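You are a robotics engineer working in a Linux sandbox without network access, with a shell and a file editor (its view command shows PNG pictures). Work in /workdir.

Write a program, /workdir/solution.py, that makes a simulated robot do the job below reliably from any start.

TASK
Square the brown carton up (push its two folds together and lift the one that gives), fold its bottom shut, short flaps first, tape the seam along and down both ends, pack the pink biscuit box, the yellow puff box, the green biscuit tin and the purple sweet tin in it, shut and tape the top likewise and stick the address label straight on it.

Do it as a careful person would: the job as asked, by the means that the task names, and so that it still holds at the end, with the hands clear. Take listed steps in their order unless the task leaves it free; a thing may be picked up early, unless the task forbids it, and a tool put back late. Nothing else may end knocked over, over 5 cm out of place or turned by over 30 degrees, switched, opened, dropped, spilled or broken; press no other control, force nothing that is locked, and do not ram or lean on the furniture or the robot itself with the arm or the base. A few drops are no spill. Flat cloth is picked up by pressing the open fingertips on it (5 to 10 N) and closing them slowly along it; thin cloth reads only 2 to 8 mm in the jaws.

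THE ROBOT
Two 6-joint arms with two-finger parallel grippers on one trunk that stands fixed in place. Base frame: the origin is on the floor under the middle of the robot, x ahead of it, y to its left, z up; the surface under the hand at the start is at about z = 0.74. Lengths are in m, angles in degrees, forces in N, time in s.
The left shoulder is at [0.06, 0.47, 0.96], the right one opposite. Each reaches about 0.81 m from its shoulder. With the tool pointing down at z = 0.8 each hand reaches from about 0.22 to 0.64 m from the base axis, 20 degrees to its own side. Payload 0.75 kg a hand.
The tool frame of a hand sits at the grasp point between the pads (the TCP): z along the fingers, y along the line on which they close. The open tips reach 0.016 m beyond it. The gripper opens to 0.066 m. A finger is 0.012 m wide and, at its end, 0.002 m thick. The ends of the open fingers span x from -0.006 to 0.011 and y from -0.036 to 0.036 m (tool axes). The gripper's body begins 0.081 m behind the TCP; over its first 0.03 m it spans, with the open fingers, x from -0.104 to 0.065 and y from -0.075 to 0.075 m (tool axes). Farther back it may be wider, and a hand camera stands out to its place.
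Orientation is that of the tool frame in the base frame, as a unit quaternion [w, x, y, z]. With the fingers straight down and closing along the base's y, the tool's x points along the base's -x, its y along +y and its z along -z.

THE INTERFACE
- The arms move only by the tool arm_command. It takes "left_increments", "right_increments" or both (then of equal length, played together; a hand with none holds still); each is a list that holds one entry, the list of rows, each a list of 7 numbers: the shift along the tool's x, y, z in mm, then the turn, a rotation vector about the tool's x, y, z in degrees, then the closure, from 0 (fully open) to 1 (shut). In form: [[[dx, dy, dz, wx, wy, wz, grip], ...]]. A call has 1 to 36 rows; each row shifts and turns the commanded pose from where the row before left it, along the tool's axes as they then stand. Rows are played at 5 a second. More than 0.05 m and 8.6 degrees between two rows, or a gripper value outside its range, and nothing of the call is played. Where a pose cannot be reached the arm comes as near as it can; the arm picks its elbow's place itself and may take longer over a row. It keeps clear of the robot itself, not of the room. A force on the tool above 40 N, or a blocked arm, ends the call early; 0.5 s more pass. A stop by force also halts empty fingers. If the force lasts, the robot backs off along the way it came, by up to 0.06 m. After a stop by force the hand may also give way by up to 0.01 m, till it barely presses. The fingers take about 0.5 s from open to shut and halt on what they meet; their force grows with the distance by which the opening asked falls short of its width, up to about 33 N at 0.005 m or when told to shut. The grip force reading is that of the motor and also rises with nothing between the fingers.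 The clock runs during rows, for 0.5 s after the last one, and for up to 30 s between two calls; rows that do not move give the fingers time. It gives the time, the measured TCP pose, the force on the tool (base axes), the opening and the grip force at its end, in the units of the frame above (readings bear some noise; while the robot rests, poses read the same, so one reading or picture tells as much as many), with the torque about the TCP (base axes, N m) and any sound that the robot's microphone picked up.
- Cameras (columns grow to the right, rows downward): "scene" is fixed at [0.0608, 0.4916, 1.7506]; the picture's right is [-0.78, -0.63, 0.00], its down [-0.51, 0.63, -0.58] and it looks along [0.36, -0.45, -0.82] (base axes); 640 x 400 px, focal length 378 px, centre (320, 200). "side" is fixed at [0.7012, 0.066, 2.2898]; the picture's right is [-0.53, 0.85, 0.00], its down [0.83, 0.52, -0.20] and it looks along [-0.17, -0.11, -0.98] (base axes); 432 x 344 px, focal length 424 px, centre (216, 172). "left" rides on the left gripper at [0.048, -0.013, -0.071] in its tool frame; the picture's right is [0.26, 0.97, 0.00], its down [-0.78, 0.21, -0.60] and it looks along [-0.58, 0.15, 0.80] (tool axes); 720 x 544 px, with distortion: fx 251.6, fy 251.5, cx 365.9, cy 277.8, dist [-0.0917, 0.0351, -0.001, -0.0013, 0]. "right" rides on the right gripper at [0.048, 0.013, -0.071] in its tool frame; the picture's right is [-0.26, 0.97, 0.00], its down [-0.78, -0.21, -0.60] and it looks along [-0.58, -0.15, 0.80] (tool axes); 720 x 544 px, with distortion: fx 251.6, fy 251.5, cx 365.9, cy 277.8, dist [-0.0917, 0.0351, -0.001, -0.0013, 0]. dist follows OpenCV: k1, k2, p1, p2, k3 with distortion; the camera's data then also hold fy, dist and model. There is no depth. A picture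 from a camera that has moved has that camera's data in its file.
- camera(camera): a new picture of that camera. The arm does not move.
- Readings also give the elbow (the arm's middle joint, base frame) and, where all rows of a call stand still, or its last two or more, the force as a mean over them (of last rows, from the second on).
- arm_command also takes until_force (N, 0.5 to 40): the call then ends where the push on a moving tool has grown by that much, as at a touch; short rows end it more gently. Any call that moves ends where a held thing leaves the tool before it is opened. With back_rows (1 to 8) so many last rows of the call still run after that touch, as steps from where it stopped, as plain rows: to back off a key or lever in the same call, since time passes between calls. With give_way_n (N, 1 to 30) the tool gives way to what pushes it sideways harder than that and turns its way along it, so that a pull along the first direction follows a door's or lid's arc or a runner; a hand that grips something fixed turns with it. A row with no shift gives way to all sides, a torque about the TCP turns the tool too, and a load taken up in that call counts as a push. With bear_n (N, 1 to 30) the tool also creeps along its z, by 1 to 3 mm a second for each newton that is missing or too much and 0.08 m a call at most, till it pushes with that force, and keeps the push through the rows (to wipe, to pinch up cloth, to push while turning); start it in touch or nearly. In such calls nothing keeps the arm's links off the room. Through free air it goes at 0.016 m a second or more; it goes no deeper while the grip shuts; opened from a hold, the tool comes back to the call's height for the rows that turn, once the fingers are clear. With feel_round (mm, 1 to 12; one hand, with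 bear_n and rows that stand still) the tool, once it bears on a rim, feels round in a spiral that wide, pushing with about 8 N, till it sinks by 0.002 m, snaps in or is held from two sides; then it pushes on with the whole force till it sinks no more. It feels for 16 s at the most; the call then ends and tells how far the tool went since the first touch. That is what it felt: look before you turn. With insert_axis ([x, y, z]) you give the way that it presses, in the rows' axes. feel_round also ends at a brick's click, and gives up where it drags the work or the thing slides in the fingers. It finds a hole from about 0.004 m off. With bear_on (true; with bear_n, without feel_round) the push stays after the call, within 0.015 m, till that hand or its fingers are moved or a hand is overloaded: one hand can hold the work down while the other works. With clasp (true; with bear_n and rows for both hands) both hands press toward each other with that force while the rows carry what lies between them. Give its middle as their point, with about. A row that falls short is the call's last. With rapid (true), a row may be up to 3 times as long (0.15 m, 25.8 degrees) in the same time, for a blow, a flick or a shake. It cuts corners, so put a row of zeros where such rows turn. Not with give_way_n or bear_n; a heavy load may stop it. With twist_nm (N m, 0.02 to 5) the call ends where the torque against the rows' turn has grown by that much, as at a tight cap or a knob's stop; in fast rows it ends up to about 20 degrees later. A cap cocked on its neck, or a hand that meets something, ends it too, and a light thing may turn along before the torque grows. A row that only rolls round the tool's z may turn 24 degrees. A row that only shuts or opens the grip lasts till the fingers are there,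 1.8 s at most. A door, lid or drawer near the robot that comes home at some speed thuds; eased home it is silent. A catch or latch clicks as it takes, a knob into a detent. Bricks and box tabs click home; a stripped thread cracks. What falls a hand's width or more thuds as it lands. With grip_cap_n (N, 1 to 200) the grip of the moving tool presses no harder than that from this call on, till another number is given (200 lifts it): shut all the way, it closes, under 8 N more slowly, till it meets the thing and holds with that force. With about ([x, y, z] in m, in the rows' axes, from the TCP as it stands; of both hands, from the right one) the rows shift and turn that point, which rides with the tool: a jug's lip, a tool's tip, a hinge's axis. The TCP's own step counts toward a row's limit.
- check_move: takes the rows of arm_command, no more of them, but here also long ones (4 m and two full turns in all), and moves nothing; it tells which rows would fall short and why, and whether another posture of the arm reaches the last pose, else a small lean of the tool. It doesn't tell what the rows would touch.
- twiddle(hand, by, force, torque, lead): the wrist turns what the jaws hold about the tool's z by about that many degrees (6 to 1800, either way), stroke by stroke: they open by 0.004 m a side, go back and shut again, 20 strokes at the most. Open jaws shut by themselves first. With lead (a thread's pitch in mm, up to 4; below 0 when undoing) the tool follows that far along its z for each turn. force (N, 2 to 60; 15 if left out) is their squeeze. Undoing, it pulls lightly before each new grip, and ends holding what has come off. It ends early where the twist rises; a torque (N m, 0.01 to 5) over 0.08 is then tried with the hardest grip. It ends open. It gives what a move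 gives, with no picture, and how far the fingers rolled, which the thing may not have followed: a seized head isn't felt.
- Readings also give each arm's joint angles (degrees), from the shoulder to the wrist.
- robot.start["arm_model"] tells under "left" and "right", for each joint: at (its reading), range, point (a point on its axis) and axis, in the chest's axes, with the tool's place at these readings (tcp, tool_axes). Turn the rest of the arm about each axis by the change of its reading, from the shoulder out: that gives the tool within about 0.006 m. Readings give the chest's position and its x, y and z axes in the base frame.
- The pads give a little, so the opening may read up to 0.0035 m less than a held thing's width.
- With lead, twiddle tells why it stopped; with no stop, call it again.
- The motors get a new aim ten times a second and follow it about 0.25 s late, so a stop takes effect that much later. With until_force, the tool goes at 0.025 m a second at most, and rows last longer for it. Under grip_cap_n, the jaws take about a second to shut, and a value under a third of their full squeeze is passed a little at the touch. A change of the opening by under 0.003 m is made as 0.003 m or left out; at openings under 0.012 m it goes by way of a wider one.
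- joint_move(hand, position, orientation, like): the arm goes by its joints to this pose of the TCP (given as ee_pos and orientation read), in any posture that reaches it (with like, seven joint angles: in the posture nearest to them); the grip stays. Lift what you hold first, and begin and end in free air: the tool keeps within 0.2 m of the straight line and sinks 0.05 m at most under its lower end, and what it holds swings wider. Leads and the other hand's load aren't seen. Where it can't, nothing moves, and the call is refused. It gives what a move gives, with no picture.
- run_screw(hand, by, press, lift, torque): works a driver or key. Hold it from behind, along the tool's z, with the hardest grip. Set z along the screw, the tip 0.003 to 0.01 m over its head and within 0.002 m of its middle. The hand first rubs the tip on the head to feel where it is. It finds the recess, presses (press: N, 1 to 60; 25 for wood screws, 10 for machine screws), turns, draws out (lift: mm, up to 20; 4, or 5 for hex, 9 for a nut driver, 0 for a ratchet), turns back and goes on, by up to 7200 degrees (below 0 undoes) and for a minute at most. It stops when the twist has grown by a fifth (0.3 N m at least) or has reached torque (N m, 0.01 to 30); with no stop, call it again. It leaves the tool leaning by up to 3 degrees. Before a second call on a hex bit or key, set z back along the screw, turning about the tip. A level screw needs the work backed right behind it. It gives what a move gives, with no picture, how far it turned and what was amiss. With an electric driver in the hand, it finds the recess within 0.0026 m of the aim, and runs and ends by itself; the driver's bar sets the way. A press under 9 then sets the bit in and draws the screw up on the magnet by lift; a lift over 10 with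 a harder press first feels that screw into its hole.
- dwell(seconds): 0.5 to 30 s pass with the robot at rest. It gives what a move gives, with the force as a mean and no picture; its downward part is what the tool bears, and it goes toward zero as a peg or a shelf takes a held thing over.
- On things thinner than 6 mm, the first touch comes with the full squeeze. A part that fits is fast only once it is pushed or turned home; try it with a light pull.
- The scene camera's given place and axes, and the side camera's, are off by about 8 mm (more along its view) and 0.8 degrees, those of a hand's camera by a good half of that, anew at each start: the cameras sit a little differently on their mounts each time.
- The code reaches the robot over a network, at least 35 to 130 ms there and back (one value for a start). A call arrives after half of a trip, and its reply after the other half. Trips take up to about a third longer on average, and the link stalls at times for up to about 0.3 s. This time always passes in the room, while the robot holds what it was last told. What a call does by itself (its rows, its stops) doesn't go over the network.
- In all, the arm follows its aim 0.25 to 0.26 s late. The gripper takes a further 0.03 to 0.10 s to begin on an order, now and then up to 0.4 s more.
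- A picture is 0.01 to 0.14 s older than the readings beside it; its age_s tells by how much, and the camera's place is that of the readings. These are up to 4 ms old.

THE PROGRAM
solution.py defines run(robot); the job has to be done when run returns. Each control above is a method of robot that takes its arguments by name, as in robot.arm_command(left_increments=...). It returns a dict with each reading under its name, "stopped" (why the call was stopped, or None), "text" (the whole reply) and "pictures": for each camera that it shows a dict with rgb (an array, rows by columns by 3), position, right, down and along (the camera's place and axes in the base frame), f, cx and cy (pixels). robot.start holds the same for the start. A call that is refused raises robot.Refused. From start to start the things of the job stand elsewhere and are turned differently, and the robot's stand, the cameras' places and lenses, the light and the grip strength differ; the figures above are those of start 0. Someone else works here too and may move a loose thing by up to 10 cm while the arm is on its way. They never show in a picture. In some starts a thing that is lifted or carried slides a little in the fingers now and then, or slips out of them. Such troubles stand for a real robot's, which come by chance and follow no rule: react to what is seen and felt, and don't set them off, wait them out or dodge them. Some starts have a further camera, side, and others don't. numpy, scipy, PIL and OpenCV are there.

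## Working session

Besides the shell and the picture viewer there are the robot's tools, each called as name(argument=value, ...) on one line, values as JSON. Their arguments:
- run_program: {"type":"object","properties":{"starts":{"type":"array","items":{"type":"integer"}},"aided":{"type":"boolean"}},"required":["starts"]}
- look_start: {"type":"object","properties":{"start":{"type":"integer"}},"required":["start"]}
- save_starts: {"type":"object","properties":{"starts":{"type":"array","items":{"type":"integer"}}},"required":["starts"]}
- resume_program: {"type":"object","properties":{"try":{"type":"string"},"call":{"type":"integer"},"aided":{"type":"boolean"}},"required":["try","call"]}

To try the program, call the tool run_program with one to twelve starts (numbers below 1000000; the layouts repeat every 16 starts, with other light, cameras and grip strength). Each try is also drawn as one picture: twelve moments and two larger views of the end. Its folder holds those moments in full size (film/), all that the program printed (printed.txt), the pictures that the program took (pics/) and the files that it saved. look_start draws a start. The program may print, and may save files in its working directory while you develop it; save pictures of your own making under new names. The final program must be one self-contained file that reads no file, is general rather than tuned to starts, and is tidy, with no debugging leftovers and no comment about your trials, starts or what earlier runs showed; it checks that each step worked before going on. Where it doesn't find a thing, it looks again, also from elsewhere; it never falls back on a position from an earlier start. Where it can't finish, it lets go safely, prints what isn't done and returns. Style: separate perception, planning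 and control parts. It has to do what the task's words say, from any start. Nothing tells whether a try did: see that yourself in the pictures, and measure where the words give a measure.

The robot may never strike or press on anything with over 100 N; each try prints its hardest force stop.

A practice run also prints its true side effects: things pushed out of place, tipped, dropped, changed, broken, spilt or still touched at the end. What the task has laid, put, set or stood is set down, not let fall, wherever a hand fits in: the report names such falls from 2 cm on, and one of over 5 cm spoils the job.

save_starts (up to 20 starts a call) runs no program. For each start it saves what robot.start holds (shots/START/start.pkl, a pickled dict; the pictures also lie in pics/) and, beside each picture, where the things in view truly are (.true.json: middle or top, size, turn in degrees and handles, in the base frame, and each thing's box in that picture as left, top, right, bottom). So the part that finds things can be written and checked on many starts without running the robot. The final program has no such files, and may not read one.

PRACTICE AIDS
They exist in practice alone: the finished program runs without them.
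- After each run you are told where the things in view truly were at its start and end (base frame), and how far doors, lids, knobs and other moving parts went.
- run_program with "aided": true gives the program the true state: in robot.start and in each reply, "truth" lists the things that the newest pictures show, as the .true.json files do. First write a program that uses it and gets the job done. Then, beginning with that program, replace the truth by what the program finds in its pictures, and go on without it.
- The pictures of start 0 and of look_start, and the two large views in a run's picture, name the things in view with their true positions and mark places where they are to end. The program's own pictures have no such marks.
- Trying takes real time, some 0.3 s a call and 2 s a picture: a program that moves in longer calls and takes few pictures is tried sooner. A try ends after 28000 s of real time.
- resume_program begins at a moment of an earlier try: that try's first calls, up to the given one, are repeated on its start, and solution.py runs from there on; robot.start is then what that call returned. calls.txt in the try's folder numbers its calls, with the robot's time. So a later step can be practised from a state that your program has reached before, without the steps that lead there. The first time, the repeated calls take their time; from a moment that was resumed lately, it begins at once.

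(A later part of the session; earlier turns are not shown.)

```bash
cd /workdir/dev; for f in e6.py e7.py e8.py e9.py e10.py e11.py; do echo "#### $f"; cat $f; done
```

```text
#### e6.py
def experiment(b):
    restore(b,'../054_start2/state_taped.pkl'); L,R=b.arms['left'],b.arms['right']
    S=carton_true(b,0.86); yaw=heading(S[:3,0]); log(S)
    for h in SIDE: b.arms[h].push_point=np.array((0,0,0.017))
    def clamp(C,f): b.press(**{h:C[:3,:3]@(0,-SIDE[h]*f,0) for h in SIDE})
    def hands(C,off=0): return {h:C@on_end_wall(h,0,40,90,-0.7*heading(C[:3,0]),off) for h in SIDE}
    b.swing(grips={h:closure(0.002) for h in SIDE},**{h:inverse(h,within_reach(h,shifted(hands(S,0.025)[h],(0,0,0.10))),b.arms[h].aim) for h in SIDE})
    b.move(0.1,**{h:within_reach(h,T) for h,T in hands(S,0.02).items()}); b.move(0.04,**{h:within_reach(h,T,0.585) for h,T in hands(S,0.0).items()})
    S2=flat_pose(0.38,-0.02,0,0.86)
    for t in (0,0.25,0.5,0.75,1):
        C=blend(S,S2,t); clamp(C,6); b.move(0.08,**{h:within_reach(h,T,0.585) for h,T in hands(C).items()})
    clamp(S2,0); b.move(0.05,**hands(S2,0.015)); snap(b,'carried'); status(b); S=carton_true(b,0)
    def way(steps,off=0): return {h:[S@on_end_wall(h,z,rise,roll,0,off) for z,rise,roll in steps] for h in SIDE}
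    b.move(0.1,**way([(0.835,9,90)],0.012)); b.move(0.04,**way([(0.835,9,90)])); clamp(S,7); b.hold(2,left=L.grip,right=R.grip); snap(b,'clamp'); status(b)
    b.move(0.08,**way([(0.93,3,90)])); snap(b,'up'); status(b)
    b.move(0.1,**way([(0.93,3,r) for r in (120,150,180)])); snap(b,'half'); status(b)
    b.move(0.1,**way([(0.93,3,r) for r in (210,240,270)])); snap(b,'over'); status(b)
    b.move(0.08,**way([(0.835,9,270)])); b.move(0.03,**way([(0.823,9,270)])); snap(b,'down'); status(b)
    clamp(S,0); b.move(0.05,**way([(0.823,9,270)],0.02)); b.move(0.15,**way([(0.88,25,270),(0.96,45,270)],0.04)); b.resync(*SIDE); snap(b,'turned'); save(b,'turned')
    S=carton_true(b,0.8415); S=flat_pose(S[0,3],S[1,3],wrap(heading(S[:3,0]),180),0.8415)
    b.swing(**{h:inverse(h,S@shifted(inside_long_flap(h,-20),(0,0,0.06)),b.arms[h].aim) for h in SIDE})
    b.move(0.1,**{h:S@inside_long_flap(h,-15) for h in SIDE}); last=-15
    for a,f in ((20,(3,1)),(50,(2,2)),(80,(0,3))):
        b.press(**{h:S[:3,:3]@(-SIDE[h]*f[0],0,-f[1]) for h in SIDE})
        b.move(0.05,**{h:[S@inside_long_flap(h,t) for t in np.linspace(last,a,4)] for h in SIDE}); last=a; status(b,f'a{a}'); snap(b,f'a{a}')
    b.press(left=0,right=0)
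    b.move(0.1,**{h:[S@inside_long_flap(h,50),S@inside_long_flap(h,20),S@shifted(inside_long_flap(h,20),(0,0.05*SIDE[h],0.1))] for h in SIDE}); snap(b,'splayed'); save(b,'splayed',S=S)
#### e7.py
def experiment(b):
    restore(b,'../060_start2/state_turned.pkl'); L,R=b.arms['left'],b.arms['right']
    S=carton_true(b,0.838); S=flat_pose(S[0,3],S[1,3],wrap(heading(S[:3,0]),180),0.838); log(S)
    b.swing(**{h:inverse(h,S@shifted(inside_long_flap(h,-20),(0,0,0.06)),b.arms[h].aim) for h in SIDE})
    b.move(0.1,**{h:S@inside_long_flap(h,-15) for h in SIDE}); last=-15; snap(b,'in')
    for a,f in ((20,(1,0)),(50,(1,1)),(80,(0,2))):
        b.press(**{h:S[:3,:3]@(-SIDE[h]*f[0],0,-f[1]) for h in SIDE})
        b.move(0.05,**{h:[S@inside_long_flap(h,t) for t in np.linspace(last,a,4)] for h in SIDE}); last=a; status(b,f'a{a}'); snap(b,f'a{a}')
    b.press(left=0,right=0)
    b.move(0.1,**{h:[S@inside_long_flap(h,50),S@inside_long_flap(h,20),S@shifted(inside_long_flap(h,20),(0,0.05*SIDE[h],0.1))] for h in SIDE}); snap(b,'splayed'); save(b,'splayed',S=S)
#### e8.py
def experiment(b):
    S=restore(b,'../064_start2/state_splayed.pkl')['S']; L,R=b.arms['left'],b.arms['right']
    b.swing(right=inverse('right',pose((0.33,-0.33,1.0),tool(0,0)),R.aim))
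    for name,side,layer in (('pink biscuit box',1,0),('yellow puff box',-1,0),('green biscuit tin',1,1),('purple sweet tin',-1,1)):
        t=b.robot.truth[name]; G=flat_pose(t['centre'][0],t['centre'][1],t['yaw']+90,t['foot_top_z'][1])
        S=carton_true(b,0.838); S=flat_pose(S[0,3],S[1,3],wrap(heading(S[:3,0]),180),0.838)
        if layer==0:
            H=touch((0,0,-0.015),tool(-90,12,0),(0.0025,0,0.017)); put=S@pose((side*0.032,0,0.7475+0.036+0.006-0.838),rot_y(-11*side))
        else:
            H=touch((0,0,-0.016),tool(0,12*(side>0),0),(0.0025,0,0.017)); put=S@pose((side*0.032,0,0.7475+0.073+0.005-0.838),rot_x(-5))
        goto(b,'left',shifted(G@H,(0,0,0.17)),grip=OPEN)
        b.move(0.2,left=shifted(G@H,(0,0,0.04))); snap(b,'over',('left',)); b.move(0.06,left=G@H); b.hold(6,cap=9,left=SHUT); status(b,'grip',['left']); log(b.reply['left_grip_force'])
        b.move(0.15,left=shifted(G@H,(0,0,0.20))); status(b,'lift',['left']); snap(b,'lift',('left',))
        top=S@pose((0,0,0.13),put[:3,:3]@inv(S)[:3,:3])
        b.move(0.2,left=[within_reach('left',shifted(top@H,(0,0.15,0.01))),within_reach('left',top@H)]); snap(b,'above',('left',))
        b.move(0.1,left=[within_reach('left',shifted(put,S[:3,:3]@(-side*0.02,0,0.10))@H,0.585),shifted(put,S[:3,:3]@(-side*0.003,0,0.02))@H]); b.move(0.04,left=put@H); status(b,'put',['left']); snap(b,'put',('left','scene')); log(b.robot.truth[name])
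        b.hold(3,left=closure(0.058 if layer==0 else 0.064))
        b.move(0.1,left=[shifted(put,S[:3,:3]@(-side*0.003,0,0.02))@H,within_reach('left',shifted(put,S[:3,:3]@(-side*0.02,0,0.10))@H,0.585),within_reach('left',top@H)]); snap(b,'out',('left','scene')); t=b.robot.truth[name]; log(t, at(inv(S),t['centre']))
    goto(b,'left',pose((0.33,0.33,1.0),tool(0,0)),grip=OPEN); snap(b,'packed'); save(b,'packed',S=S)
#### e9.py
def up_true(b,z=0.8385):
    S=carton_true(b,z); return flat_pose(S[0,3],S[1,3],wrap(heading(S[:3,0]),180),z)
def goods(b,S):
    log('   goods',[ (at(inv(S),b.robot.truth[n]['centre']),b.robot.truth[n]['tilt']) for n in ('pink biscuit box','yellow puff box','green biscuit tin','purple sweet tin')])
DRY='dry' in os.getcwd()
def experiment(b):
    restore(b,'../065_start2/state_packed.pkl'); L,R=b.arms['left'],b.arms['right']; S=up_true(b)
    def short(h,a,r=0.047,off=CARD): return S@over_short_wall(h,*on_flap(a,r,off))
    b.swing(grips={'left':0,'right':0},**{h:inverse(h,short(h,0,0.11,0.035),np.array((40,10,90,0,70,40))) for h in SIDE})
    b.move(0.1,**{h:short(h,0,0.055,0.02) for h in SIDE}); last=0
    for a,f in ((40,(3,0)),(80,(1,2))):
        b.press(**{h:S[:3,:3]@(0,-SIDE[h]*f[0],-f[1]) for h in SIDE})
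        b.move(0.05,**{h:[short(h,t) for t in np.linspace(last,a,5)] for h in SIDE}); last=a; status(b,f'a{a}'); snap(b,f'a{a}')
    b.press(left=-3*Z,right=-3*Z)
    b.move(0.05,**{h:[S@over_short_wall(h,0.045,-0.01),S@over_short_wall(h,0.04,-0.03)] for h in SIDE}); status(b,'down'); snap(b,'down')
    b.press(left=0,right=0); ws=[closure(w) for w in (0.05,0.036,0.024,0.016,0.011,0.011)]
    b.hold(6,cap=200,left=ws,right=ws); status(b,'pinch'); snap(b,'pinch'); goods(b,S)
    S2=flat_pose(0.425,-0.035,42,0.8385); rel={h:inv(S)@b.arms[h].goal for h in SIDE}
    way=[shifted(blend(S,S2,t),(0,0,0.002)) for t in np.linspace(0,1,6)]+[S2]
    b.move(0.06,**{h:[W@rel[h] for W in way] for h in SIDE}); status(b,'moved'); snap(b,'moved'); S=S2; goods(b,S)
    b.hold(4,left=0,right=0)
    b.move(0.1,**{h:[S@over_short_wall(h,0.05,0.01),within_reach(h,S@over_short_wall(h,0.03,0.11))] for h in SIDE}); b.resync(*SIDE); snap(b,'short'); save(b,'short',S=S)
    S=up_true(b) if not DRY else S; log(S); goods(b,S)
    b.swing(grips={'left':closure(0.002),'right':closure(0.002)},**{h:inverse(h,within_reach(h,S@on_long_flap(h,0,0.105,0.065)),b.arms[h].aim) for h in SIDE}); log(L.aim,R.aim)
    b.move(0.1,**{h:S@on_long_flap(h,0,0.048,0.065) for h in SIDE}); snap(b,'out'); last=0
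    for a,f in ((0,(4,0)),(40,(6,2)),(70,(3,6)),(95,(0,9))):
        b.press(**{h:S[:3,:3]@(-SIDE[h]*f[0],0,-f[1]) for h in SIDE})
        b.move(0.05,**{h:[S@on_long_flap(h,t) for t in np.linspace(last,a,5)] for h in SIDE}); last=a; status(b,f'a{a}'); snap(b,f'a{a}')
    b.press(left=0,right=0)
    b.move(0.1,**{h:[S@on_long_flap(h,60),S@on_long_flap(h,30),S@shifted(on_long_flap(h,25),(0,0.05*SIDE[h],0.06))] for h in SIDE}); snap(b,'rel'); save(b,'long',S=S)
    S=up_true(b) if not DRY else S
    b.move(0.15,left=S@astride_seam(0.08),right=shifted(R.goal,(-0.05,-0.12,0.05)),grips={'left':0})
    b.move(0.05,left=S@astride_seam(0.03)); b.press(left=-12*Z); b.move(0.05,left=S@astride_seam(0.0)); status(b,'held'); snap(b,'held'); save(b,'held',S=S)
#### e10.py
DRY='dry' in os.getcwd()
def up_true(b,z=0.8385):
    S=carton_true(b,z); return flat_pose(S[0,3],S[1,3],wrap(heading(S[:3,0]),180),z)
def beside_seam(up):
    return touch((0.058, 0.055, up), aim_tool((-0.55, -0.35, -0.76), -X))
def experiment(b):
    S=restore(b,'../067_start2/state_held.pkl')['S']; L,R=b.arms['left'],b.arms['right']; b.S=S; L.carries=R.carries=False
    G0=gun_true(b); T=G0@pose(GUN_GRASP[:3,3],rot_x(6)@GUN_GRASP[:3,:3])
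    goto(b,'right',pose((0.40,-0.38,1.0),tool(10,0)))
    goto(b,'right',T@pose((0,0,-0.15)),near=(10,10,100,-170,-70,0),grip=closure(0.05)); b.move(0.1,right=[T@pose((0,0,-0.02)),T])
    b.hold(5,right=SHUT);  status(b,'shut',['right']); G=shifted(G0,(-0.05,0,0)); ps=gun_raising(G); b.move(0.05,right=ps[0])
    R.load=(0.25,np.zeros(3)); b.move(0.1,right=ps[1:])
    R.load=GUN_LOAD; b.move(0.1,right=shifted(R.goal,(0,0,0.15)))
    goto(b,'right',S@with_roller(0,-0.15,0.06,-45),near=(20,20,100,-40,-50,40)); b.move(0.12,right=S@with_roller(0,-0.14,-0.055,-72)); gs(b,'ready'); save(b,'ready',S=S)
    R.push_point=(inv(GUN_GRASP)@ROLLER)[:3,3]; V=S[:3,:3]
    E=HALF_LENGTH+CARD; r=ROLLER_RADIUS
    b.press(left=-18*Z); b.hold(2,left=0)
    b.move(0.04,right=S@with_roller(0,-E-r-0.002,-0.055,-72))
    b.press(right=V@(0,7,0)); b.move(0.02,right=S@with_roller(0,-E-r,-0.055,-72)); b.hold(2,right=1); gs(b,'touch')
    b.move(0.03,right=S@with_roller(0,-E-r,-0.01,-72)); gs(b,'wall')
    for a,p in ((30,-65),(60,-50),(90,-35)):
        b.press(right=V@(0,7*cosd(a),-8*sind(a)))
        b.move(0.04,right=[S@with_roller(0,-E-r*cosd(t),CARD+r*sind(t),p) for t in (a-30,a-15,a)][(a>30):])
    gs(b,'edge')
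    b.move(0.04,right=S@with_roller(0,-0.05,CARD+r,-20)); gs(b,'top1'); save(b,'top1',S=S)
    b.press(left=0); b.move(0.08,left=[S@astride_seam(0.025),S@beside_seam(0.03),S@beside_seam(0.008)],grips={'left':closure(0.002)}); b.press(left=-15*Z); b.move(0.04,left=S@beside_seam(0.0)); gs(b,'beside'); save(b,'beside',S=S)
    b.move(0.04,right=S@with_roller(0,0.03,CARD+r,-10)); gs(b,'top2')
    b.move(0.04,right=S@with_roller(0,0.10,CARD+r,10)); gs(b,'top3'); save(b,'top3',S=S)
    b.press(right=V@(0,1.5,-7)); b.move(0.04,right=S@with_roller(0,E,CARD+r,18)); gs(b,'top4')
    b.press(right=V@(0,0,-4)); b.move(0.03,right=S@with_roller(0,E+r+0.008,CARD+r*0.5,18)); gs(b,'over')
    b.press(right=0); b.move(0.03,right=S@with_roller(0,E+r+0.006,-0.005,18)); gs(b,'down')
    b.press(right=V@(0,-6,0)); b.move(0.03,right=S@with_roller(0,E+r,-0.005,18));b.hold(1,right=1); gs(b,'press')
    b.move(0.03,right=S@with_roller(0,E+r,-0.047,18)); gs(b,'w2'); save(b,'w2',S=S)
    for p in (8,-2,-12):
        b.move(0.04,right=S@with_roller(0,E+r,-0.047,p)); gs(b,f'p{p}')
    b.press(right=0); b.move(0.04,right=S@with_roller(0,E+r+0.03,-0.047,-12))
    b.press(left=0); b.move(0.1,left=S@beside_seam(0.05)); 
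    b.move(0.1,right=[S@with_roller(0,E+r+0.05,0.03,-20),S@with_roller(0,0.0,0.15,-20)]); gs(b,'away',('left','scene')); save(b,'away',S=S)
    goto(b,'right',shifted(ps[-1],(0,0,0.2)),near=(-15,20,110,-70,-80,-10)); b.move(0.15,right=shifted(ps[-1],(0,0,0.01))); R.load=(0.25,np.zeros(3))
    b.move(0.1,right=ps[::-1]); b.move(0.05,right=T); R.load=NO_LOAD; R.push_point=np.zeros(3); b.hold(2,right=1)
    b.hold(4,right=closure(0.05)); b.move(0.1,right=T@pose((0,0,-0.15)))
    goto(b,'right',pose((0.40,-0.38,1.0),tool(10,0)),near=(10,0,100,0,80,0),grip=0)
    b.move(0.15,left=shifted(L.goal,(0,0.1,0.08)),grips={'left':0}); snap(b,'end',('left','right','scene')); save(b,'taped',S=S)
#### e11.py
def gs(b,tag,cams=('scene',)):
    R=b.arms['right']; snap(b,tag,cams) if cams else None
    t=b.robot.truth['blue tape gun']; G=inv(b.S)@R.pose@inv(GUN_GRASP)@ROLLER; V=b.S[:3,:3]
    log('   ',tag,'roller',G[:3,3],'pitch', round(-np.degrees(np.arcsin(G[2,0])),1),'side',round(np.degrees(np.arcsin(G[2,1])),1),'yaw',round(heading(-G[:3,1]),1),'F',(V.T@R.force).round(1),'M',(V.T@R.torque).round(2),'gm',(V.T@(gun_true(b)-R.pose@inv(GUN_GRASP))[:3,3]*1000).round(1),'hd',(V.T@(np.array(t['handles'][0])-at(R.pose@inv(GUN_GRASP),(-0.0934,-0.017,0)))*1000).round(1),t['tilt'],R.width)
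def look_at(b,hand,target,azimuth,down,dist):
    m=b.arms[hand].mount; R=tool(azimuth,90-down-30); d=R@m[:3,2]
    return pose(np.asarray(target)-d*dist-R@m[:3,3],R)
def experiment(b):
    S=restore(b,'../068_start2/state_ready.pkl')['S']; L,R=b.arms['left'],b.arms['right']; b.S=S
    R.push_point=(inv(GUN_GRASP)@ROLLER)[:3,3]; V=S[:3,:3]
    E=HALF_LENGTH+CARD; r=ROLLER_RADIUS; top=0.0015
    def roller(): return at(inv(S)@R.pose,R.push_point)
    def roll(tag,speed,push,*way):
        b.press(right=V@(0,*push)); b.move(speed,right=[S@with_roller(0,*w) for w in way]); gs(b,tag)
    b.press(left=-18*Z); b.hold(2,left=0)
    roll('near',0.04,(0,0),(-E-r-0.008,-0.038,-72))
    roll('touch',0.02,(7,1),(-E-r,-0.038,-72))
    roll('wall',0.03,(7,4),(-E-r,-0.002,-65))
    roll('climb',0.03,(4.5,4),(-E-r+0.003,0.010,-55),(-E-0.002,top+r+0.004,-45))
    roll('land',0.03,(3,-3),(-E+0.008,top+r,-35))
    sink=0
    def along(y,p,f=9):
        nonlocal sink
        roll(f'y{y}',0.04,(3,-f),(y,top+r+sink,p)); sink=np.clip(roller()[2]-top-r,-0.012,0.01)
    along(-0.095,-30); along(-0.05,-25)
    b.press(left=0); b.move(0.08,left=[S@astride_seam(0.025),S@beside_seam(0.03),S@beside_seam(0.008)],grips={'left':closure(0.002)}); b.press(left=-15*Z); b.move(0.04,left=S@beside_seam(0.0))
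    along(0.01,-25); along(0.06,-20); along(0.09,0,8); along(0.108,22,7); save(b,'edge',S=S,sink=sink)
    roll('over',0.03,(2,-3),(E+r+0.01,top+r*0.5+sink,22))
    roll('down',0.03,(0,0),(E+r+0.006,-0.003+sink/2,22))
    roll('press',0.03,(-7,0),(E+r,-0.003+sink/2,22))
    roll('w',0.03,(-7,-2),(E+r,-0.036+sink/2,22)); save(b,'w',S=S)
    for p in (15,10,5,0): roll(f'p{p}',0.04,(-7,0),(E+r,-0.036+sink/2,p))
    roll('off',0.04,(0,0),(E+r+0.03,-0.036,0))
    b.press(left=0); b.move(0.1,left=S@beside_seam(0.05)); 
    b.move(0.1,right=[S@with_roller(0,E+r+0.05,0.03,-20),S@with_roller(0,0.0,0.15,-20)])
    G0=flat_pose(0.459,-0.368,10,0.769); T=G0@pose(GUN_GRASP[:3,3],rot_x(6)@GUN_GRASP[:3,:3]); ps=gun_raising(shifted(G0,(-0.05,0,0)))
    goto(b,'right',shifted(ps[-1],(0,0,0.2)),near=(-15,20,110,-70,-80,-10)); b.move(0.15,right=shifted(ps[-1],(0,0,0.01))); R.load=(0.25,np.zeros(3))
    b.move(0.1,right=ps[::-1]); b.move(0.05,right=T); R.load=NO_LOAD; R.push_point=np.zeros(3); b.hold(2,right=1)
    b.hold(4,right=closure(0.05)); b.move(0.1,right=T@pose((0,0,-0.15)))
    goto(b,'right',pose((0.40,-0.38,1.0),tool(10,0)),near=(10,0,100,0,80,0),grip=0)
    b.move(0.15,left=shifted(L.goal,(0,0.1,0.08)),grips={'left':0})
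    goto(b,'left',look_at(b,'left',at(S,(0,0.11,-0.03)),-50,40,0.2),near=(30,0,100,0,60,0),grip=0); snap(b,'end',('left',))
    goto(b,'right',look_at(b,'right',at(S,(0,-0.11,-0.03)),110,55,0.2),near=(30,0,100,0,60,0)); snap(b,'end',('right',))
    save(b,'taped',S=S)
```

```bash
cd /workdir; for r in 015 017 034 035 038 049; do echo "#### $r"; awk '/^def gs\(|^def carton_true|^def onflap|^def eye|^def ctr\(|^def run\(/{n=NR} {a[NR]=$0} END{for(i=n;i<=NR;i++)print a[i]}' runs/${r}_start2/solution.py | tail -n 45; done
```

```text
#### 015
        r = send(steps, options)
        for h, a in b.arms.items():
            if a.command is not None: REC.append((b.robot.n, h, r, a.command.copy(), a.read.copy(), a.force.copy(), a.torque.copy(), a.aim.copy(), a.offsets.copy(), a.lean.copy()))
        return r
    b.send = spy
    try: experiment(b)
    except Exception: log(traceback.format_exc()); print('EXC')
    pickle.dump(REC, open('rec.pkl', 'wb'))
def cp(point,R,c): return pose(np.asarray(point)-R@np.asarray(c),R)
def cp(point,R,c): return pose(np.asarray(point)-R@np.asarray(c),R)
def resync(b,hands=SIDE):
    for h in hands:
        a=b.arms[h]; a.aim=a.joints; a.lean=np.zeros(6); a.command=a.command_for(a.aim,a.lean)
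def ang(b,n): return b.robot.truth['brown carton '+n]['now']
def vee(t,y0,x=0.449,w=0.04,tilt=25,up=0.0):
    R=tool(90,tilt,90)
    if R[0,0]>0: R=tool(90,tilt,-90)
    P=np.array([x,y0-0.15*cosd(t),0.7435+0.15*sind(t)]); u=np.array([0,cosd(tilt),sind(tilt)])
    n=np.array([0,-sind(t),-cosd(t)]) if t>90-tilt else -u
    rhs=[x,P[2]+0.0035+up-w/2*u[2],0.0035+P@n+w/2*u@n]
    M=np.linalg.solve(np.array([X,Z,n]),rhs)
    return cp(M,R,(0.0025,0,0.017))
def experiment(b):
    restore(b,'../014_start2/state_free.pkl')
    L,R=b.arms['left'],b.arms['right']
    y0=-0.057; C=(0.008,0,0.017)
    Tl=cp((0.449,0.166,0.7455),tool(-90,20,180),C)
    b.swing(left=shifted(L.goal,(0,-0.02,0.08)),right=shifted(R.goal,(0,0.03,0.03)))
    q=inverse('left',shifted(Tl,(0,0.005,0.09)),L.aim); log(q,L.aim)
    b.swing(left=q,right=inverse('right',shifted(vee(26,y0),(0,-0.025,0.05)),R.aim),grips={'right':closure(0.04)})
    b.move(0.06,left=[shifted(Tl,(0,0.005,0.01)),Tl],right=[shifted(vee(26,y0),(0,-0.015,0.008)),vee(26,y0,up=0.008)]); status(b,'at'); snap(b,'at',['scene','right']); save(b,'at')
    last=26
    for t,up,fy,fz in ((45,0.006,3,-1),(60,0.003,3,-2),(72,0,4,-8)):
        R.push=np.array([0,fy,fz]); L.push=np.array([0,-2,0])
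        b.move(0.05,left=Tl,right=[vee(a,y0,up=up) for a in np.linspace(last,t,5)[1:]]); last=t; status(b,f'a{t}'); snap(b,f'a{t}')
    save(b,'a72')
    R.push=np.array([0,5,-13]); b.hold(3,right=R.grip); L.push=np.zeros(3)
    b.move(0.05,left=shifted(Tl,(0,0.02,0.02))); b.move(0.15,left=shifted(Tl,(0,0.12,0.15))); status(b,'alone'); snap(b,'alone')
    for t,fy,fz in ((90,3,-10),(105,2,-7),(120,1,-5),(135,0,-4),(150,0,-3)):
        R.push=np.array([0,fy,fz])
        b.move(0.05,right=[vee(a,y0) for a in np.linspace(last,t,5)[1:]]); last=t; status(b,f'a{t}',['right']); snap(b,f'a{t}'); save(b,f'a{t}')
    R.push=np.zeros(3)
    for t in (120,90,70):
        b.move(0.05,right=[vee(a,y0,up=0.004) for a in np.linspace(last,t,5)[1:]]) if t>70 else b.move(0.05,right=shifted(R.goal,(0,-0.08,0.02))); last=t; snap(b,f'r{t}')
    b.robot.dwell(seconds=10); snap(b,'w'); save(b,'free')
#### 017
    b.send = spy
    try: experiment(b)
    except Exception: log(traceback.format_exc()); print('EXC')
    pickle.dump(REC, open('rec.pkl', 'wb'))
def cp(point,R,c): return pose(np.asarray(point)-R@np.asarray(c),R)
def cp(point,R,c): return pose(np.asarray(point)-R@np.asarray(c),R)
def resync(b,hands=SIDE):
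    for h in hands:
        a=b.arms[h]; a.aim=a.joints; a.lean=np.zeros(6); a.command=a.command_for(a.aim,a.lean)
def ang(b,n): return b.robot.truth['brown carton '+n]['now']
def vee(t,y0,x=0.449,w=0.04,tilt=25,up=0.0):
    R=tool(90,tilt,90)
    if R[0,0]>0: R=tool(90,tilt,-90)
    P=np.array([x,y0-0.15*cosd(t),0.7435+0.15*sind(t)]); u=np.array([0,cosd(tilt),sind(tilt)])
    n=np.array([0,-sind(t),-cosd(t)]) if t>90-tilt else -u
    rhs=[x,P[2]+0.0035+up-w/2*u[2],0.0035+P@n+w/2*u@n]
    M=np.linalg.solve(np.array([X,Z,n]),rhs)
    return cp(M,R,(0.0025,0,0.017))
def experiment(b):
    restore(b,'../015_start2/state_at.pkl')
    L,R=b.arms['left'],b.arms['right']
    y0=-0.06-0.07; C=(0.008,0,0.017)
    Tl=cp((0.449,0.164-0.07,0.7455),tool(-90,20,180),C)
    b.move(0.06,right=shifted(vee(26,y0,up=0.008),(0,-0.003,0)))
    b.move(0.04,left=Tl); snap(b,'pushed')
    y0=b.robot.truth['brown carton']['centre'][1]-0.11
    Tl=cp((0.449,y0+0.224,0.760),tool(-90,53),(-0.003,0,0.017))
    b.move(0.15,left=shifted(L.goal,(0,0.01,0.12))); b.swing(left=inverse('left',shifted(Tl,(0,0.005,0.10)),np.array([19,22,103,65,55,-111])))
    b.move(0.08,left=[shifted(Tl,(0,0.004,0.005)),Tl],right=vee(26,y0,up=0.008)); status(b,'at')
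    b.move(0.03,left=shifted(Tl,(0,0,-0.008))); Tl0=L.goal; status(b,'low'); save(b,'at')
    last=26
    for t,up,fy,fz in ((60,0.003,3,-2),(80,0,4,-4),(93,0,4,-10)):
        R.push=np.array([0,fy,fz]); L.push=np.array([0,-2,0])
        b.move(0.05,left=Tl0,right=[vee(a,y0,up=up) for a in np.linspace(last,t,7)[1:]]); last=t; status(b,f'a{t}'); snap(b,f'a{t}')
    save(b,'a94')
    R.push=np.array([0,3,-13]); b.hold(3,right=R.grip); L.push=np.zeros(3)
    b.move(0.05,left=shifted(Tl,(0,0.02,0.01))); b.move(0.15,left=shifted(Tl,(0,0.18,0.12))); status(b,'alone'); snap(b,'alone')
    if ang(b,'left wall')<85: return
    for t,fy,fz in ((105,2,-10),(120,1,-6),(135,0,-4),(150,0,-3)):
        R.push=np.array([0,fy,fz])
        b.move(0.05,right=[vee(a,y0) for a in np.linspace(last,t,5)[1:]]); last=t; status(b,f'a{t}',['right']); snap(b,f'a{t}'); save(b,f'a{t}')
    R.push=np.zeros(3)
    for t in (120,90,70):
        b.move(0.05,right=[vee(a,y0,up=0.004) for a in np.linspace(last,t,5)[1:]]) if t>70 else b.move(0.05,right=shifted(R.goal,(0,-0.08,0.02))); last=t; snap(b,f'r{t}')
    b.robot.dwell(seconds=10); snap(b,'w'); save(b,'free')
#### 034
def onflap(F,a,r,v=0,off=0.0035): return at(F,(r*sind(a)-off*cosd(a),v,r*cosd(a)+off*sind(a)))
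def experiment(b):
    restore(b,'../017_start2/state_a135.pkl'); L,R=b.arms['left'],b.arms['right']
    R.push=np.zeros(3); T=R.goal
    for d in ((0,-0.015,0.03),(0,-0.04,0.05),(0,-0.07,0.07),(0,-0.11,0.09)):
        b.move(0.04,right=shifted(T,d)); status(b,'up',['right']); snap(b,'up')
    b.robot.dwell(seconds=10); snap(b,'wait'); save(b,'free')
#### 035
def onflap(F,a,r,v=0,off=0.0035): return at(F,(r*sind(a)-off*cosd(a),v,r*cosd(a)+off*sind(a)))
def experiment(b):
    restore(b,'../034_start2/state_free.pkl'); L,R=b.arms['left'],b.arms['right']
    c=(ctr(b)+ctr(b,'back wall'))/2; th=ang(b,'left wall'); log(c,th)
    K0=pose(c,np.c_[Y,Z,X]); back=pose((0,0,-0.075))
    def G(h,th): return pose((SIDE[h]*0.11,0,0),rot_z(90-th))@pose((SIDE[h]*0.002,0.005,-0.1195+0.04),np.c_[Y,Z,X].T@tool(0,58))
    near={'left':[68,31,107,-78,51,127],'right':[66,27,116,-84,49,132]}
    b.move(0.15,left=shifted(L.goal,(0,0,0.08)))
    b.swing(grips={'left':0,'right':0},**{h:inverse(h,shifted(K0@G(h,th)@back,(0,0.04*SIDE[h],0.09)),np.array(near[h])) for h in SIDE})
    b.move(0.12,**{h:K0@G(h,th)@back for h in SIDE}); b.move(0.08,**{h:K0@G(h,th) for h in SIDE})
    b.hold(3,left=SHUT,right=SHUT); status(b,'pinch'); snap(b,'pinch')
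    x,y=c[:2]
    Ks=[pose((x+(0.37-x)*a/90,y,0.74+0.012+0.1235*sind(a)+0.0785*cosd(a)),rot_y(a)@K0[:3,:3]) for a in range(0,91,10)]
    b.move(0.1,**{h:[K@G(h,88) for K in Ks+[shifted(Ks[-1],(0,0,-0.012))]] for h in SIDE}); status(b,'down'); snap(b,'down')
    b.hold(3,left=closure(0.03),right=closure(0.03))
    b.move(0.1,**{h:pose(b.arms[h].goal[:3,3]+[-0.01,0,0.065],tool(180,10,180)) for h in SIDE}); snap(b,'free'); save(b,'stands')
    F={h:hinge(b,h+' bottom flap') for h in SIDE}
    def P(h,a,r=0.05,tilt=20,off=0.0035,roll=180):
        return cp(onflap(F[h],a,r,off=off),tool(heading(F[h][:3,0]),tilt,roll),(-0.003,0,0.017))
    for h in SIDE: log(h,inverse(h,P(h,0),b.arms[h].aim),inverse(h,P(h,90),b.arms[h].aim))
    b.swing(grips={'left':0,'right':0},**{h:inverse(h,P(h,0,0.10,off=0.03),b.arms[h].aim) for h in SIDE})
    b.move(0.1,**{h:P(h,0,off=0.015) for h in SIDE}); last=0
    for a in (30,60,90):
        b.move(0.05,**{h:[P(h,t) for t in np.linspace(last,a,4)] for h in SIDE}); last=a; status(b,f'a{a}'); snap(b,f'a{a}')
    save(b,'a90',F=F)
    for a in (105,120,135):
        b.move(0.04,**{h:[P(h,t,r=0.04) for t in np.linspace(last,a,3)] for h in SIDE}); last=a; status(b,f'a{a}'); snap(b,f'a{a}')
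    b.move(0.05,**{h:[P(h,t) for t in (110,90,60,40)] for h in SIDE}); snap(b,'rel',['scene','left']); save(b,'rel',F=F)
#### 038
def onflap(F,a,r,v=0,off=0.0035): return at(F,(r*sind(a)-off*cosd(a),v,r*cosd(a)+off*sind(a)))
def aim_tool(z,x):
    z=unit(z); y=unit(np.cross(z,x)); return np.c_[np.cross(y,z),y,z]
def finger(point,R,w,toward,cx=0.0025):
    s=np.sign(R[:,1]@toward); return cp(point,R,(cx,s*(w/2+0.001),0.017))
def experiment(b):
    restore(b,'../035_start2/state_stands.pkl'); L,R=b.arms['left'],b.arms['right']
    c=(ctr(b)+ctr(b,'back wall'))/2; S=pose((c[0],c[1],0.9085)); log(c)
    Rt=tool(0,15,0)
    def tip(h,v,z,w=0.066):
        s=SIDE[h]; return S@finger((0.022,s*(0.11-v),z),Rt,w,-s*Y)
    def short(h,a,r=0.045,off=0.0035): return tip(h,r*sind(a)-off*cosd(a),r*cosd(a)+off*sind(a))
    b.swing(grips={'left':0,'right':0},**{h:inverse(h,short(h,0,0.11,off=0.035),(40,10,90,0,70,40)) for h in SIDE})
    b.move(0.1,**{h:short(h,0,0.055,off=0.02) for h in SIDE}); last=0
    for a,f in ((40,(3,0)),(80,(1,2))):
        for h in SIDE: b.arms[h].push=np.array([0,-SIDE[h]*f[0],-f[1]])
        b.move(0.05,**{h:[short(h,t,0.047) for t in np.linspace(last,a,5)] for h in SIDE}); last=a; status(b,f'a{a}'); snap(b,f'a{a}')
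    for h in SIDE: b.arms[h].push=np.array([0,0,-3.])
    b.move(0.05,**{h:[tip(h,0.045,-0.01),tip(h,0.04,-0.03)] for h in SIDE}); status(b,'down'); snap(b,'down'); save(b,'down',S=S)
    for h in SIDE: b.arms[h].push=np.array([0,0,-0.])
    for ws in ((0.058,0.05,0.04,0.03),(0.024,0.018,0.018),(0.012,0.012)):
        b.play({h:b.arms[h].joints_along([tip(h,max(w-0.004,0) if w<0.04 else 0.038,-0.03,w) for w in ws]) for h in SIDE},{h:[closure(w) for w in ws] for h in SIDE}); status(b,f'w{ws[-1]}'); snap(b,f'w{ws[-1]*1000:.0f}')
    save(b,'pinched',S=S)
    ws=(0.03,0.05,0.066,0.066)
    b.play({h:b.arms[h].joints_along([tip(h,w-0.008,-0.03,w) for w in ws]) for h in SIDE},{h:[closure(w) for w in ws] for h in SIDE})
    b.move(0.1,**{h:tip(h,0.055,0.10) for h in SIDE}); snap(b,'rel'); b.hold(10,left=0); snap(b,'rel2'); save(b,'rel',S=S)
#### 049
def carton_true(b,top):
    c=(ctr(b)+ctr(b,'back wall'))/2; return flat_pose(c[0],c[1],b.robot.truth['brown carton']['yaw']+90,top)
def experiment(b):
    S=restore(b,'../038_start2/state_down.pkl')['S']; L,R=b.arms['left'],b.arms['right']; S=shifted(S,(0,0,0.004)); L.synced=R.synced=True
    b.press(left=0,right=0); ws=[closure(w) for w in (0.05,0.036,0.024,0.016,0.011,0.011)]
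    b.hold(6,left=ws,right=ws); status(b,'pinch'); snap(b,'pinch')
    S2=flat_pose(0.425,-0.035,40,0.9125); rel={h:inv(S)@b.arms[h].goal for h in SIDE}
    way=[shifted(blend(S,S2,t),(0,0,0.012)) for t in np.linspace(0,1,6)]+[S2]
    b.move(0.08,**{h:[W@rel[h] for W in way] for h in SIDE}); status(b,'moved'); snap(b,'moved'); S=S2
    b.hold(4,left=0,right=0)
    b.move(0.1,**{h:[S@over_short_wall(h,0.05,0.01),within_reach(h,S@over_short_wall(h,0.03,0.11))] for h in SIDE}); b.resync(*SIDE); snap(b,'short'); save(b,'short',S=S)
    S=carton_true(b,0.9125); log(S)
    b.swing(grips={'left':closure(0.002),'right':closure(0.002)},**{h:inverse(h,within_reach(h,S@on_long_flap(h,0,0.105,0.025)),b.arms[h].aim) for h in SIDE}); log(L.aim,R.aim)
    b.move(0.1,**{h:S@on_long_flap(h,0,0.055,0.022) for h in SIDE}); last=0
    for a,f in ((40,(5,2)),(70,(2,5)),(92,(0,8))):
        b.press(**{h:S[:3,:3]@(-SIDE[h]*f[0],0,-f[1]) for h in SIDE})
        b.move(0.05,**{h:[S@on_long_flap(h,t) for t in np.linspace(last,a,5)] for h in SIDE}); last=a; status(b,f'a{a}'); snap(b,f'a{a}')
    b.press(left=0,right=0)
    b.move(0.1,**{h:[S@on_long_flap(h,60),S@on_long_flap(h,35),S@shifted(on_long_flap(h,35),(0,0.05*SIDE[h],0.06))] for h in SIDE}); snap(b,'rel'); save(b,'long',S=S)
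    S=carton_true(b,0.9125)
    b.move(0.15,left=S@astride_seam(0.08),right=shifted(R.goal,(-0.05,-0.12,0)),grips={'left':0})
    b.move(0.05,left=S@astride_seam(0.03)); b.press(left=-12*Z); b.move(0.05,left=S@astride_seam(0.0)); status(b,'held'); snap(b,'held')
    G=flat_pose(0.46,-0.37,10,0.769); T=G@GUN_GRASP; G=about(T[:3,3],rot_z(-12))@G; T=G@GUN_GRASP
    goto(b,'right',shifted(T,(0,0,0.2)),near=(10,10,100,0,70,-170),grip=closure(0.045)); b.move(0.1,right=[shifted(T,(0,0,0.02)),T]); status(b,'at',['right'])
    b.hold(5,right=SHUT); G=shifted(G,(-0.05,0,0)); b.move(0.05,right=G@GUN_GRASP)
    R.load=(0.25,np.zeros(3)); b.move(0.1,right=gun_raising(G)); status(b,'up'); log(R.aim)
    R.load=GUN_LOAD; b.move(0.1,right=shifted(R.goal,(0,0,0.15))); S=carton_true(b,0.9125)
    goto(b,'right',S@with_roller(0,-0.15,0.04,-45),near=(20,20,100,-40,-50,40)); b.move(0.12,right=S@with_roller(0,-0.14,-0.06,-72)); snap(b,'ready'); save(b,'ready',S=S)
    log('gun-model',((gun_true(b)-R.pose@inv(GUN_GRASP))[:3,3]*1000).round(1))
```

```bash
cd /workdir; ls runs | head -80 | tr '\n' ' '; for r in 009 010 011 012 013 014; do echo "#### $r"; awk '/^def cp\(/{n=NR} {a[NR]=$0} END{for(i=n;i<=NR;i++)print a[i]}' runs/${r}_start2/solution.py | tail -n 32; done; echo; cat runs/014_start2/log.txt | cut -c1-260 | head -40
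```

```text
002_start2 003_start2 004_start10 004_start12 004_start2 004_start3 005_start2 006_start2 006_start5 007_start2 008_start2 009_start2 010_start2 011_start2 012_start2 013_start2 014_start2 015_start2 016_start2 017_start2 018_start2 019_start2 020_start2 021_start2 022_start2 023_start2 024_start2 025_start2 026_start2 027_start2 028_start2 029_start2 030_start2 031_start2 032_start2 033_start2 034_start2 035_start2 036_start2 037_start2 038_start2 039_start2 040_start2 041_start2 042_start2 043_start2 044_start2 045_start2 046_start2 047_start2 048_start2 049_start2 050_start2 051_start2 052_start2 053_start2 054_start2 055_start2 056_start2 057_start2 058_start2 059_start2 060_start2 061_start2 062_start2 063_start2 064_start2 065_start2 066_start2 067_start2 068_start2 069_start2 070_start2 071_start2 072_start2 073_start2 dry #### 009
def cp(point,R,c): return pose(np.asarray(point)-R@np.asarray(c),R)
def experiment(b):
    restore(b,'../007_start2/state_low.pkl')
    Rl=tool(-90,25); Rr=tool(90,25); C=(-0.003,0,0.017)
    b.move(0.02,left=cp((0.45,0.157,0.7462),Rl,C),right=cp((0.45,-0.2215,0.7465),Rr,C))
    for y in (-0.212,-0.209,-0.206):
        b.move(0.02,right=cp((0.45,y,0.7465),Rr,C)); b.hold(2,right=0); status(b,'push')
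    snap(b,'push',['right','scene'])
    def arc(t,r=0.141,R=Rr): return cp((0.45,-0.065-r*cosd(t),0.7415+r*sind(t)),R,C)
    last=2
    for t in (10,25,50,75,92):
        b.move(0.05,right=[arc(a) for a in np.linspace(last,t,5)[1:]]); last=t; status(b,f'a{t}'); snap(b,f'a{t}',['scene'])
    snap(b,'up',['right','left']); save(b,'up')
    b.move(0.05,right=[arc(a) for a in np.linspace(last,50,5)[1:]]); snap(b,'back')
    b.hold(10,right=0); snap(b,'back2')
#### 010
def cp(point,R,c): return pose(np.asarray(point)-R@np.asarray(c),R)
def experiment(b):
    restore(b,'../007_start2/state_low.pkl')
    Rl=tool(-90,25); Rr=tool(90,25); C=(-0.003,0,0.017)
    b.move(0.02,left=cp((0.45,0.156,0.7455),Rl,C),right=cp((0.45,-0.216,0.7455),Rr,C))
    status(b,'pre')
    for f in (8,14,20,26,30):
        z=[[[0,0,0,0,0,0,0]]*10]
        r=b.note(b.robot.arm_command(left_increments=z,right_increments=z,bear_n=f,clasp=True))
        status(b,f'clasp{f}'); snap(b,f'c{f}',['scene','right'])
        if b.robot.truth['brown carton right wall']['now']>15: break
#### 011
def cp(point,R,c): return pose(np.asarray(point)-R@np.asarray(c),R)
def experiment(b):
    restore(b,'../007_start2/state_low.pkl')
    Rl=tool(-90,25); Rr=tool(90,25); C=(-0.003,0,0.017)
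    b.move(0.02,left=cp((0.45,0.154,0.7455),Rl,C),right=cp((0.45,-0.208,0.7455),Rr,C))
    status(b,'pre')
    b.move(0.04,right=cp((0.45,-0.200,0.775),Rr,C)); status(b,'lift'); snap(b,'lift',['scene','right','left']); save(b,'lift')
    for f in (8,12,16,20,23):
        z=[[[0,0,0,0,0,0,0]]*12]
        r=b.note(b.robot.arm_command(left_increments=z,right_increments=z,bear_n=f,clasp=True))
        status(b,f'clasp{f}'); snap(b,f'c{f}',['scene']); log(b.robot.truth['brown carton right wall'])
        if b.robot.truth['brown carton right wall']['now']>8: break
    snap(b,'end',['left','right'])
#### 012
def cp(point,R,c): return pose(np.asarray(point)-R@np.asarray(c),R)
def resync(b,hands=SIDE):
    for h in hands:
        a=b.arms[h]; a.aim=a.joints; a.lean=np.zeros(6); a.command=a.command_for(a.aim,a.lean)
def ang(b,n): return b.robot.truth['brown carton '+n]['now']
def experiment(b):
    restore(b,'../011_start2/state_lift.pkl'); b.robot.n=28; b.note(b.robot.start)
    old={h:b.arms[h].command for h in SIDE}
    b.hold(3,left=0,right=0); status(b,'still')
    resync(b)
    Rl=tool(-90,25); Rr=tool(90,25); C=(-0.003,0,0.017)
    def arc(t,r=0.146,R=Rr,d=0.012): return cp((0.455,-0.062-r*cosd(t)-0.0035*sind(t),0.7435+r*sind(t)-d),R,C)
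    last=15
    for t in (30,50):
        b.move(0.05,right=[arc(a) for a in np.linspace(last,t,5)[1:]]); last=t; status(b,f'a{t}'); snap(b,f'a{t}',['scene'])
    b.move(0.05,left=cp((0.455,0.160,0.762),tool(-90,55),C),right=arc(65,R=tool(90,50))); last=65; status(b,'tilt'); snap(b,'tilt')
    Rr=tool(90,55)
    for t in (90,100,110):
        b.move(0.05,right=[arc(a,R=Rr) for a in np.linspace(last,t,5)[1:]]); last=t; status(b,f'a{t}'); snap(b,f'a{t}',['scene'])
        b.move(0.05,right=[arc(a,R=Rr) for a in np.linspace(last,t-30,5)[1:]]); last=t-30; snap(b,f'r{t}',['scene'])
        b.robot.dwell(seconds=5); snap(b,f'w{t}',['scene']); save(b,f'r{t}')
        if ang(b,'left wall')>88: break
#### 013
def resync(b,hands=SIDE):
    for h in hands:
        a=b.arms[h]; a.aim=a.joints; a.lean=np.zeros(6); a.command=a.command_for(a.aim,a.lean)
def ang(b,n): return b.robot.truth['brown carton '+n]['now']
def experiment(b):
    restore(b,'../007_start2/state_low.pkl')
    L,R=b.arms['left'],b.arms['right']
    Rl=tool(-90,25); Rr=tool(90,25); C=(-0.003,0,0.017)
    def press(f,d=(0,1,0)): d=unit(d); R.push=f*d; L.push=-f*d
    Tl=cp((0.45,0.155,0.7455),Rl,C)
    b.move(0.02,left=Tl,right=cp((0.45,-0.215,0.7455),Rr,C)); status(b,'pre')
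    press(4); b.hold(4,left=0,right=0); status(b,'p4')
    d=(0,1,-0.09)
    press(4,d); b.move(0.04,left=Tl,right=cp((0.45,-0.213,0.778),Rr,C)); status(b,'lift')
    for f in (7,10,12,14,16,18):
        press(f,d); b.hold(5,left=0,right=0); status(b,f'p{f}'); snap(b,f'c{f}',['scene'])
        if ang(b,'right wall')>8: break
    save(b,'pop')
    press(3); b.hold(5,left=0,right=0); status(b,'p3'); snap(b,'p3'); save(b,'p3')
    def arc(t,r=0.150,R=Rr,d=0.010): return cp((0.45,-0.065-r*cosd(t)-0.0035*sind(t),0.7435+r*sind(t)-d),R,C)
    last=15
    for t,f in ((30,2),(50,1)):
        press(f); b.move(0.05,left=Tl,right=[arc(a) for a in np.linspace(last,t,5)[1:]]); last=t; status(b,f'a{t}'); snap(b,f'a{t}',['scene'])
    save(b,'a50')
    press(0)
    b.move(0.05,left=[shifted(Tl,(0,0.005,0.012)),cp((0.45,0.162,0.765),tool(-90,52),C)],right=[arc(55),arc(65,R=tool(90,50))]); last=65; status(b,'tilt'); snap(b,'tilt')
    Rr=tool(90,60)
    for t in (90,100,110):
        b.move(0.05,right=[arc(a,R=Rr) for a in np.linspace(last,t,5)[1:]]); last=t; status(b,f'a{t}'); snap(b,f'a{t}',['scene']); save(b,f'a{t}')
        b.move(0.05,right=[arc(a,R=Rr) for a in np.linspace(last,t-35,5)[1:]]); last=t-35; snap(b,f'r{t}',['scene'])
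        b.robot.dwell(seconds=5); snap(b,f'w{t}',['scene']); save(b,f'r{t}')
        if ang(b,'left wall')>88: break
#### 014
def cp(point,R,c): return pose(np.asarray(point)-R@np.asarray(c),R)
def resync(b,hands=SIDE):
    for h in hands:
        a=b.arms[h]; a.aim=a.joints; a.lean=np.zeros(6); a.command=a.command_for(a.aim,a.lean)
def ang(b,n): return b.robot.truth['brown carton '+n]['now']
def experiment(b):
    restore(b,'../013_start2/state_a90.pkl')
    L,R=b.arms['left'],b.arms['right']
    snap(b,'held',['side','right','left'])
    b.move(0.08,right=shifted(R.goal,(0,-0.03,0.0))); snap(b,'b1')
    b.move(0.08,right=shifted(R.goal,(0,-0.05,0.01))); snap(b,'b2')
    b.move(0.08,right=shifted(R.goal,(0,-0.08,0.02))); snap(b,'b3')
    b.move(0.08,left=shifted(L.goal,(0,0.02,0.06))); snap(b,'b4')
    b.robot.dwell(seconds=10); snap(b,'w',['scene','right','left']); save(b,'free')

39 held carton [0.449, 0.056, 0.783] yaw -90.0 tilt 11 bbf=0 btf=0 bw=110 fbf=-0 ftf=0 lbf=0 ltf=0 lw=70 rbf=-0 rtf=-0 rw=70 
41 b1 carton [0.449, 0.056, 0.786] yaw -90.0 tilt 13 bbf=0 btf=0 bw=134 fbf=-0 ftf=0 lbf=0 ltf=0 lw=46 rbf=-0 rtf=-0 rw=46 
43 b2 carton [0.449, 0.054, 0.772] yaw -90.0 tilt 5 bbf=0 btf=0 bw=134 fbf~-0 ftf=0 lbf=0 ltf=0 lw=46 rbf=-0 rtf=-0 rw=46 
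45 b3 carton [0.449, 0.053, 0.742] yaw -90.0 tilt 0 bbf~0 btf~0 bw=154 fbf=-0 ftf=0 lbf=0 ltf=0 lw=26 rbf~-0 rtf=-0 rw=26 
47 b4 carton [0.449, 0.053, 0.742] yaw -90.0 tilt 0 bbf~0 btf~0 bw=154 fbf=-0 ftf=0 lbf=0 ltf=0 lw=26 rbf~-0 rtf~-0 rw=26 
51 w carton [0.449, 0.053, 0.742] yaw -90.0 tilt 0 bbf~0 btf~0 bw=154 fbf=-0 ftf=0 lbf=0 ltf=0 lw=26 rbf~-0 rtf~-0 rw=26 
== saved free call 51
```

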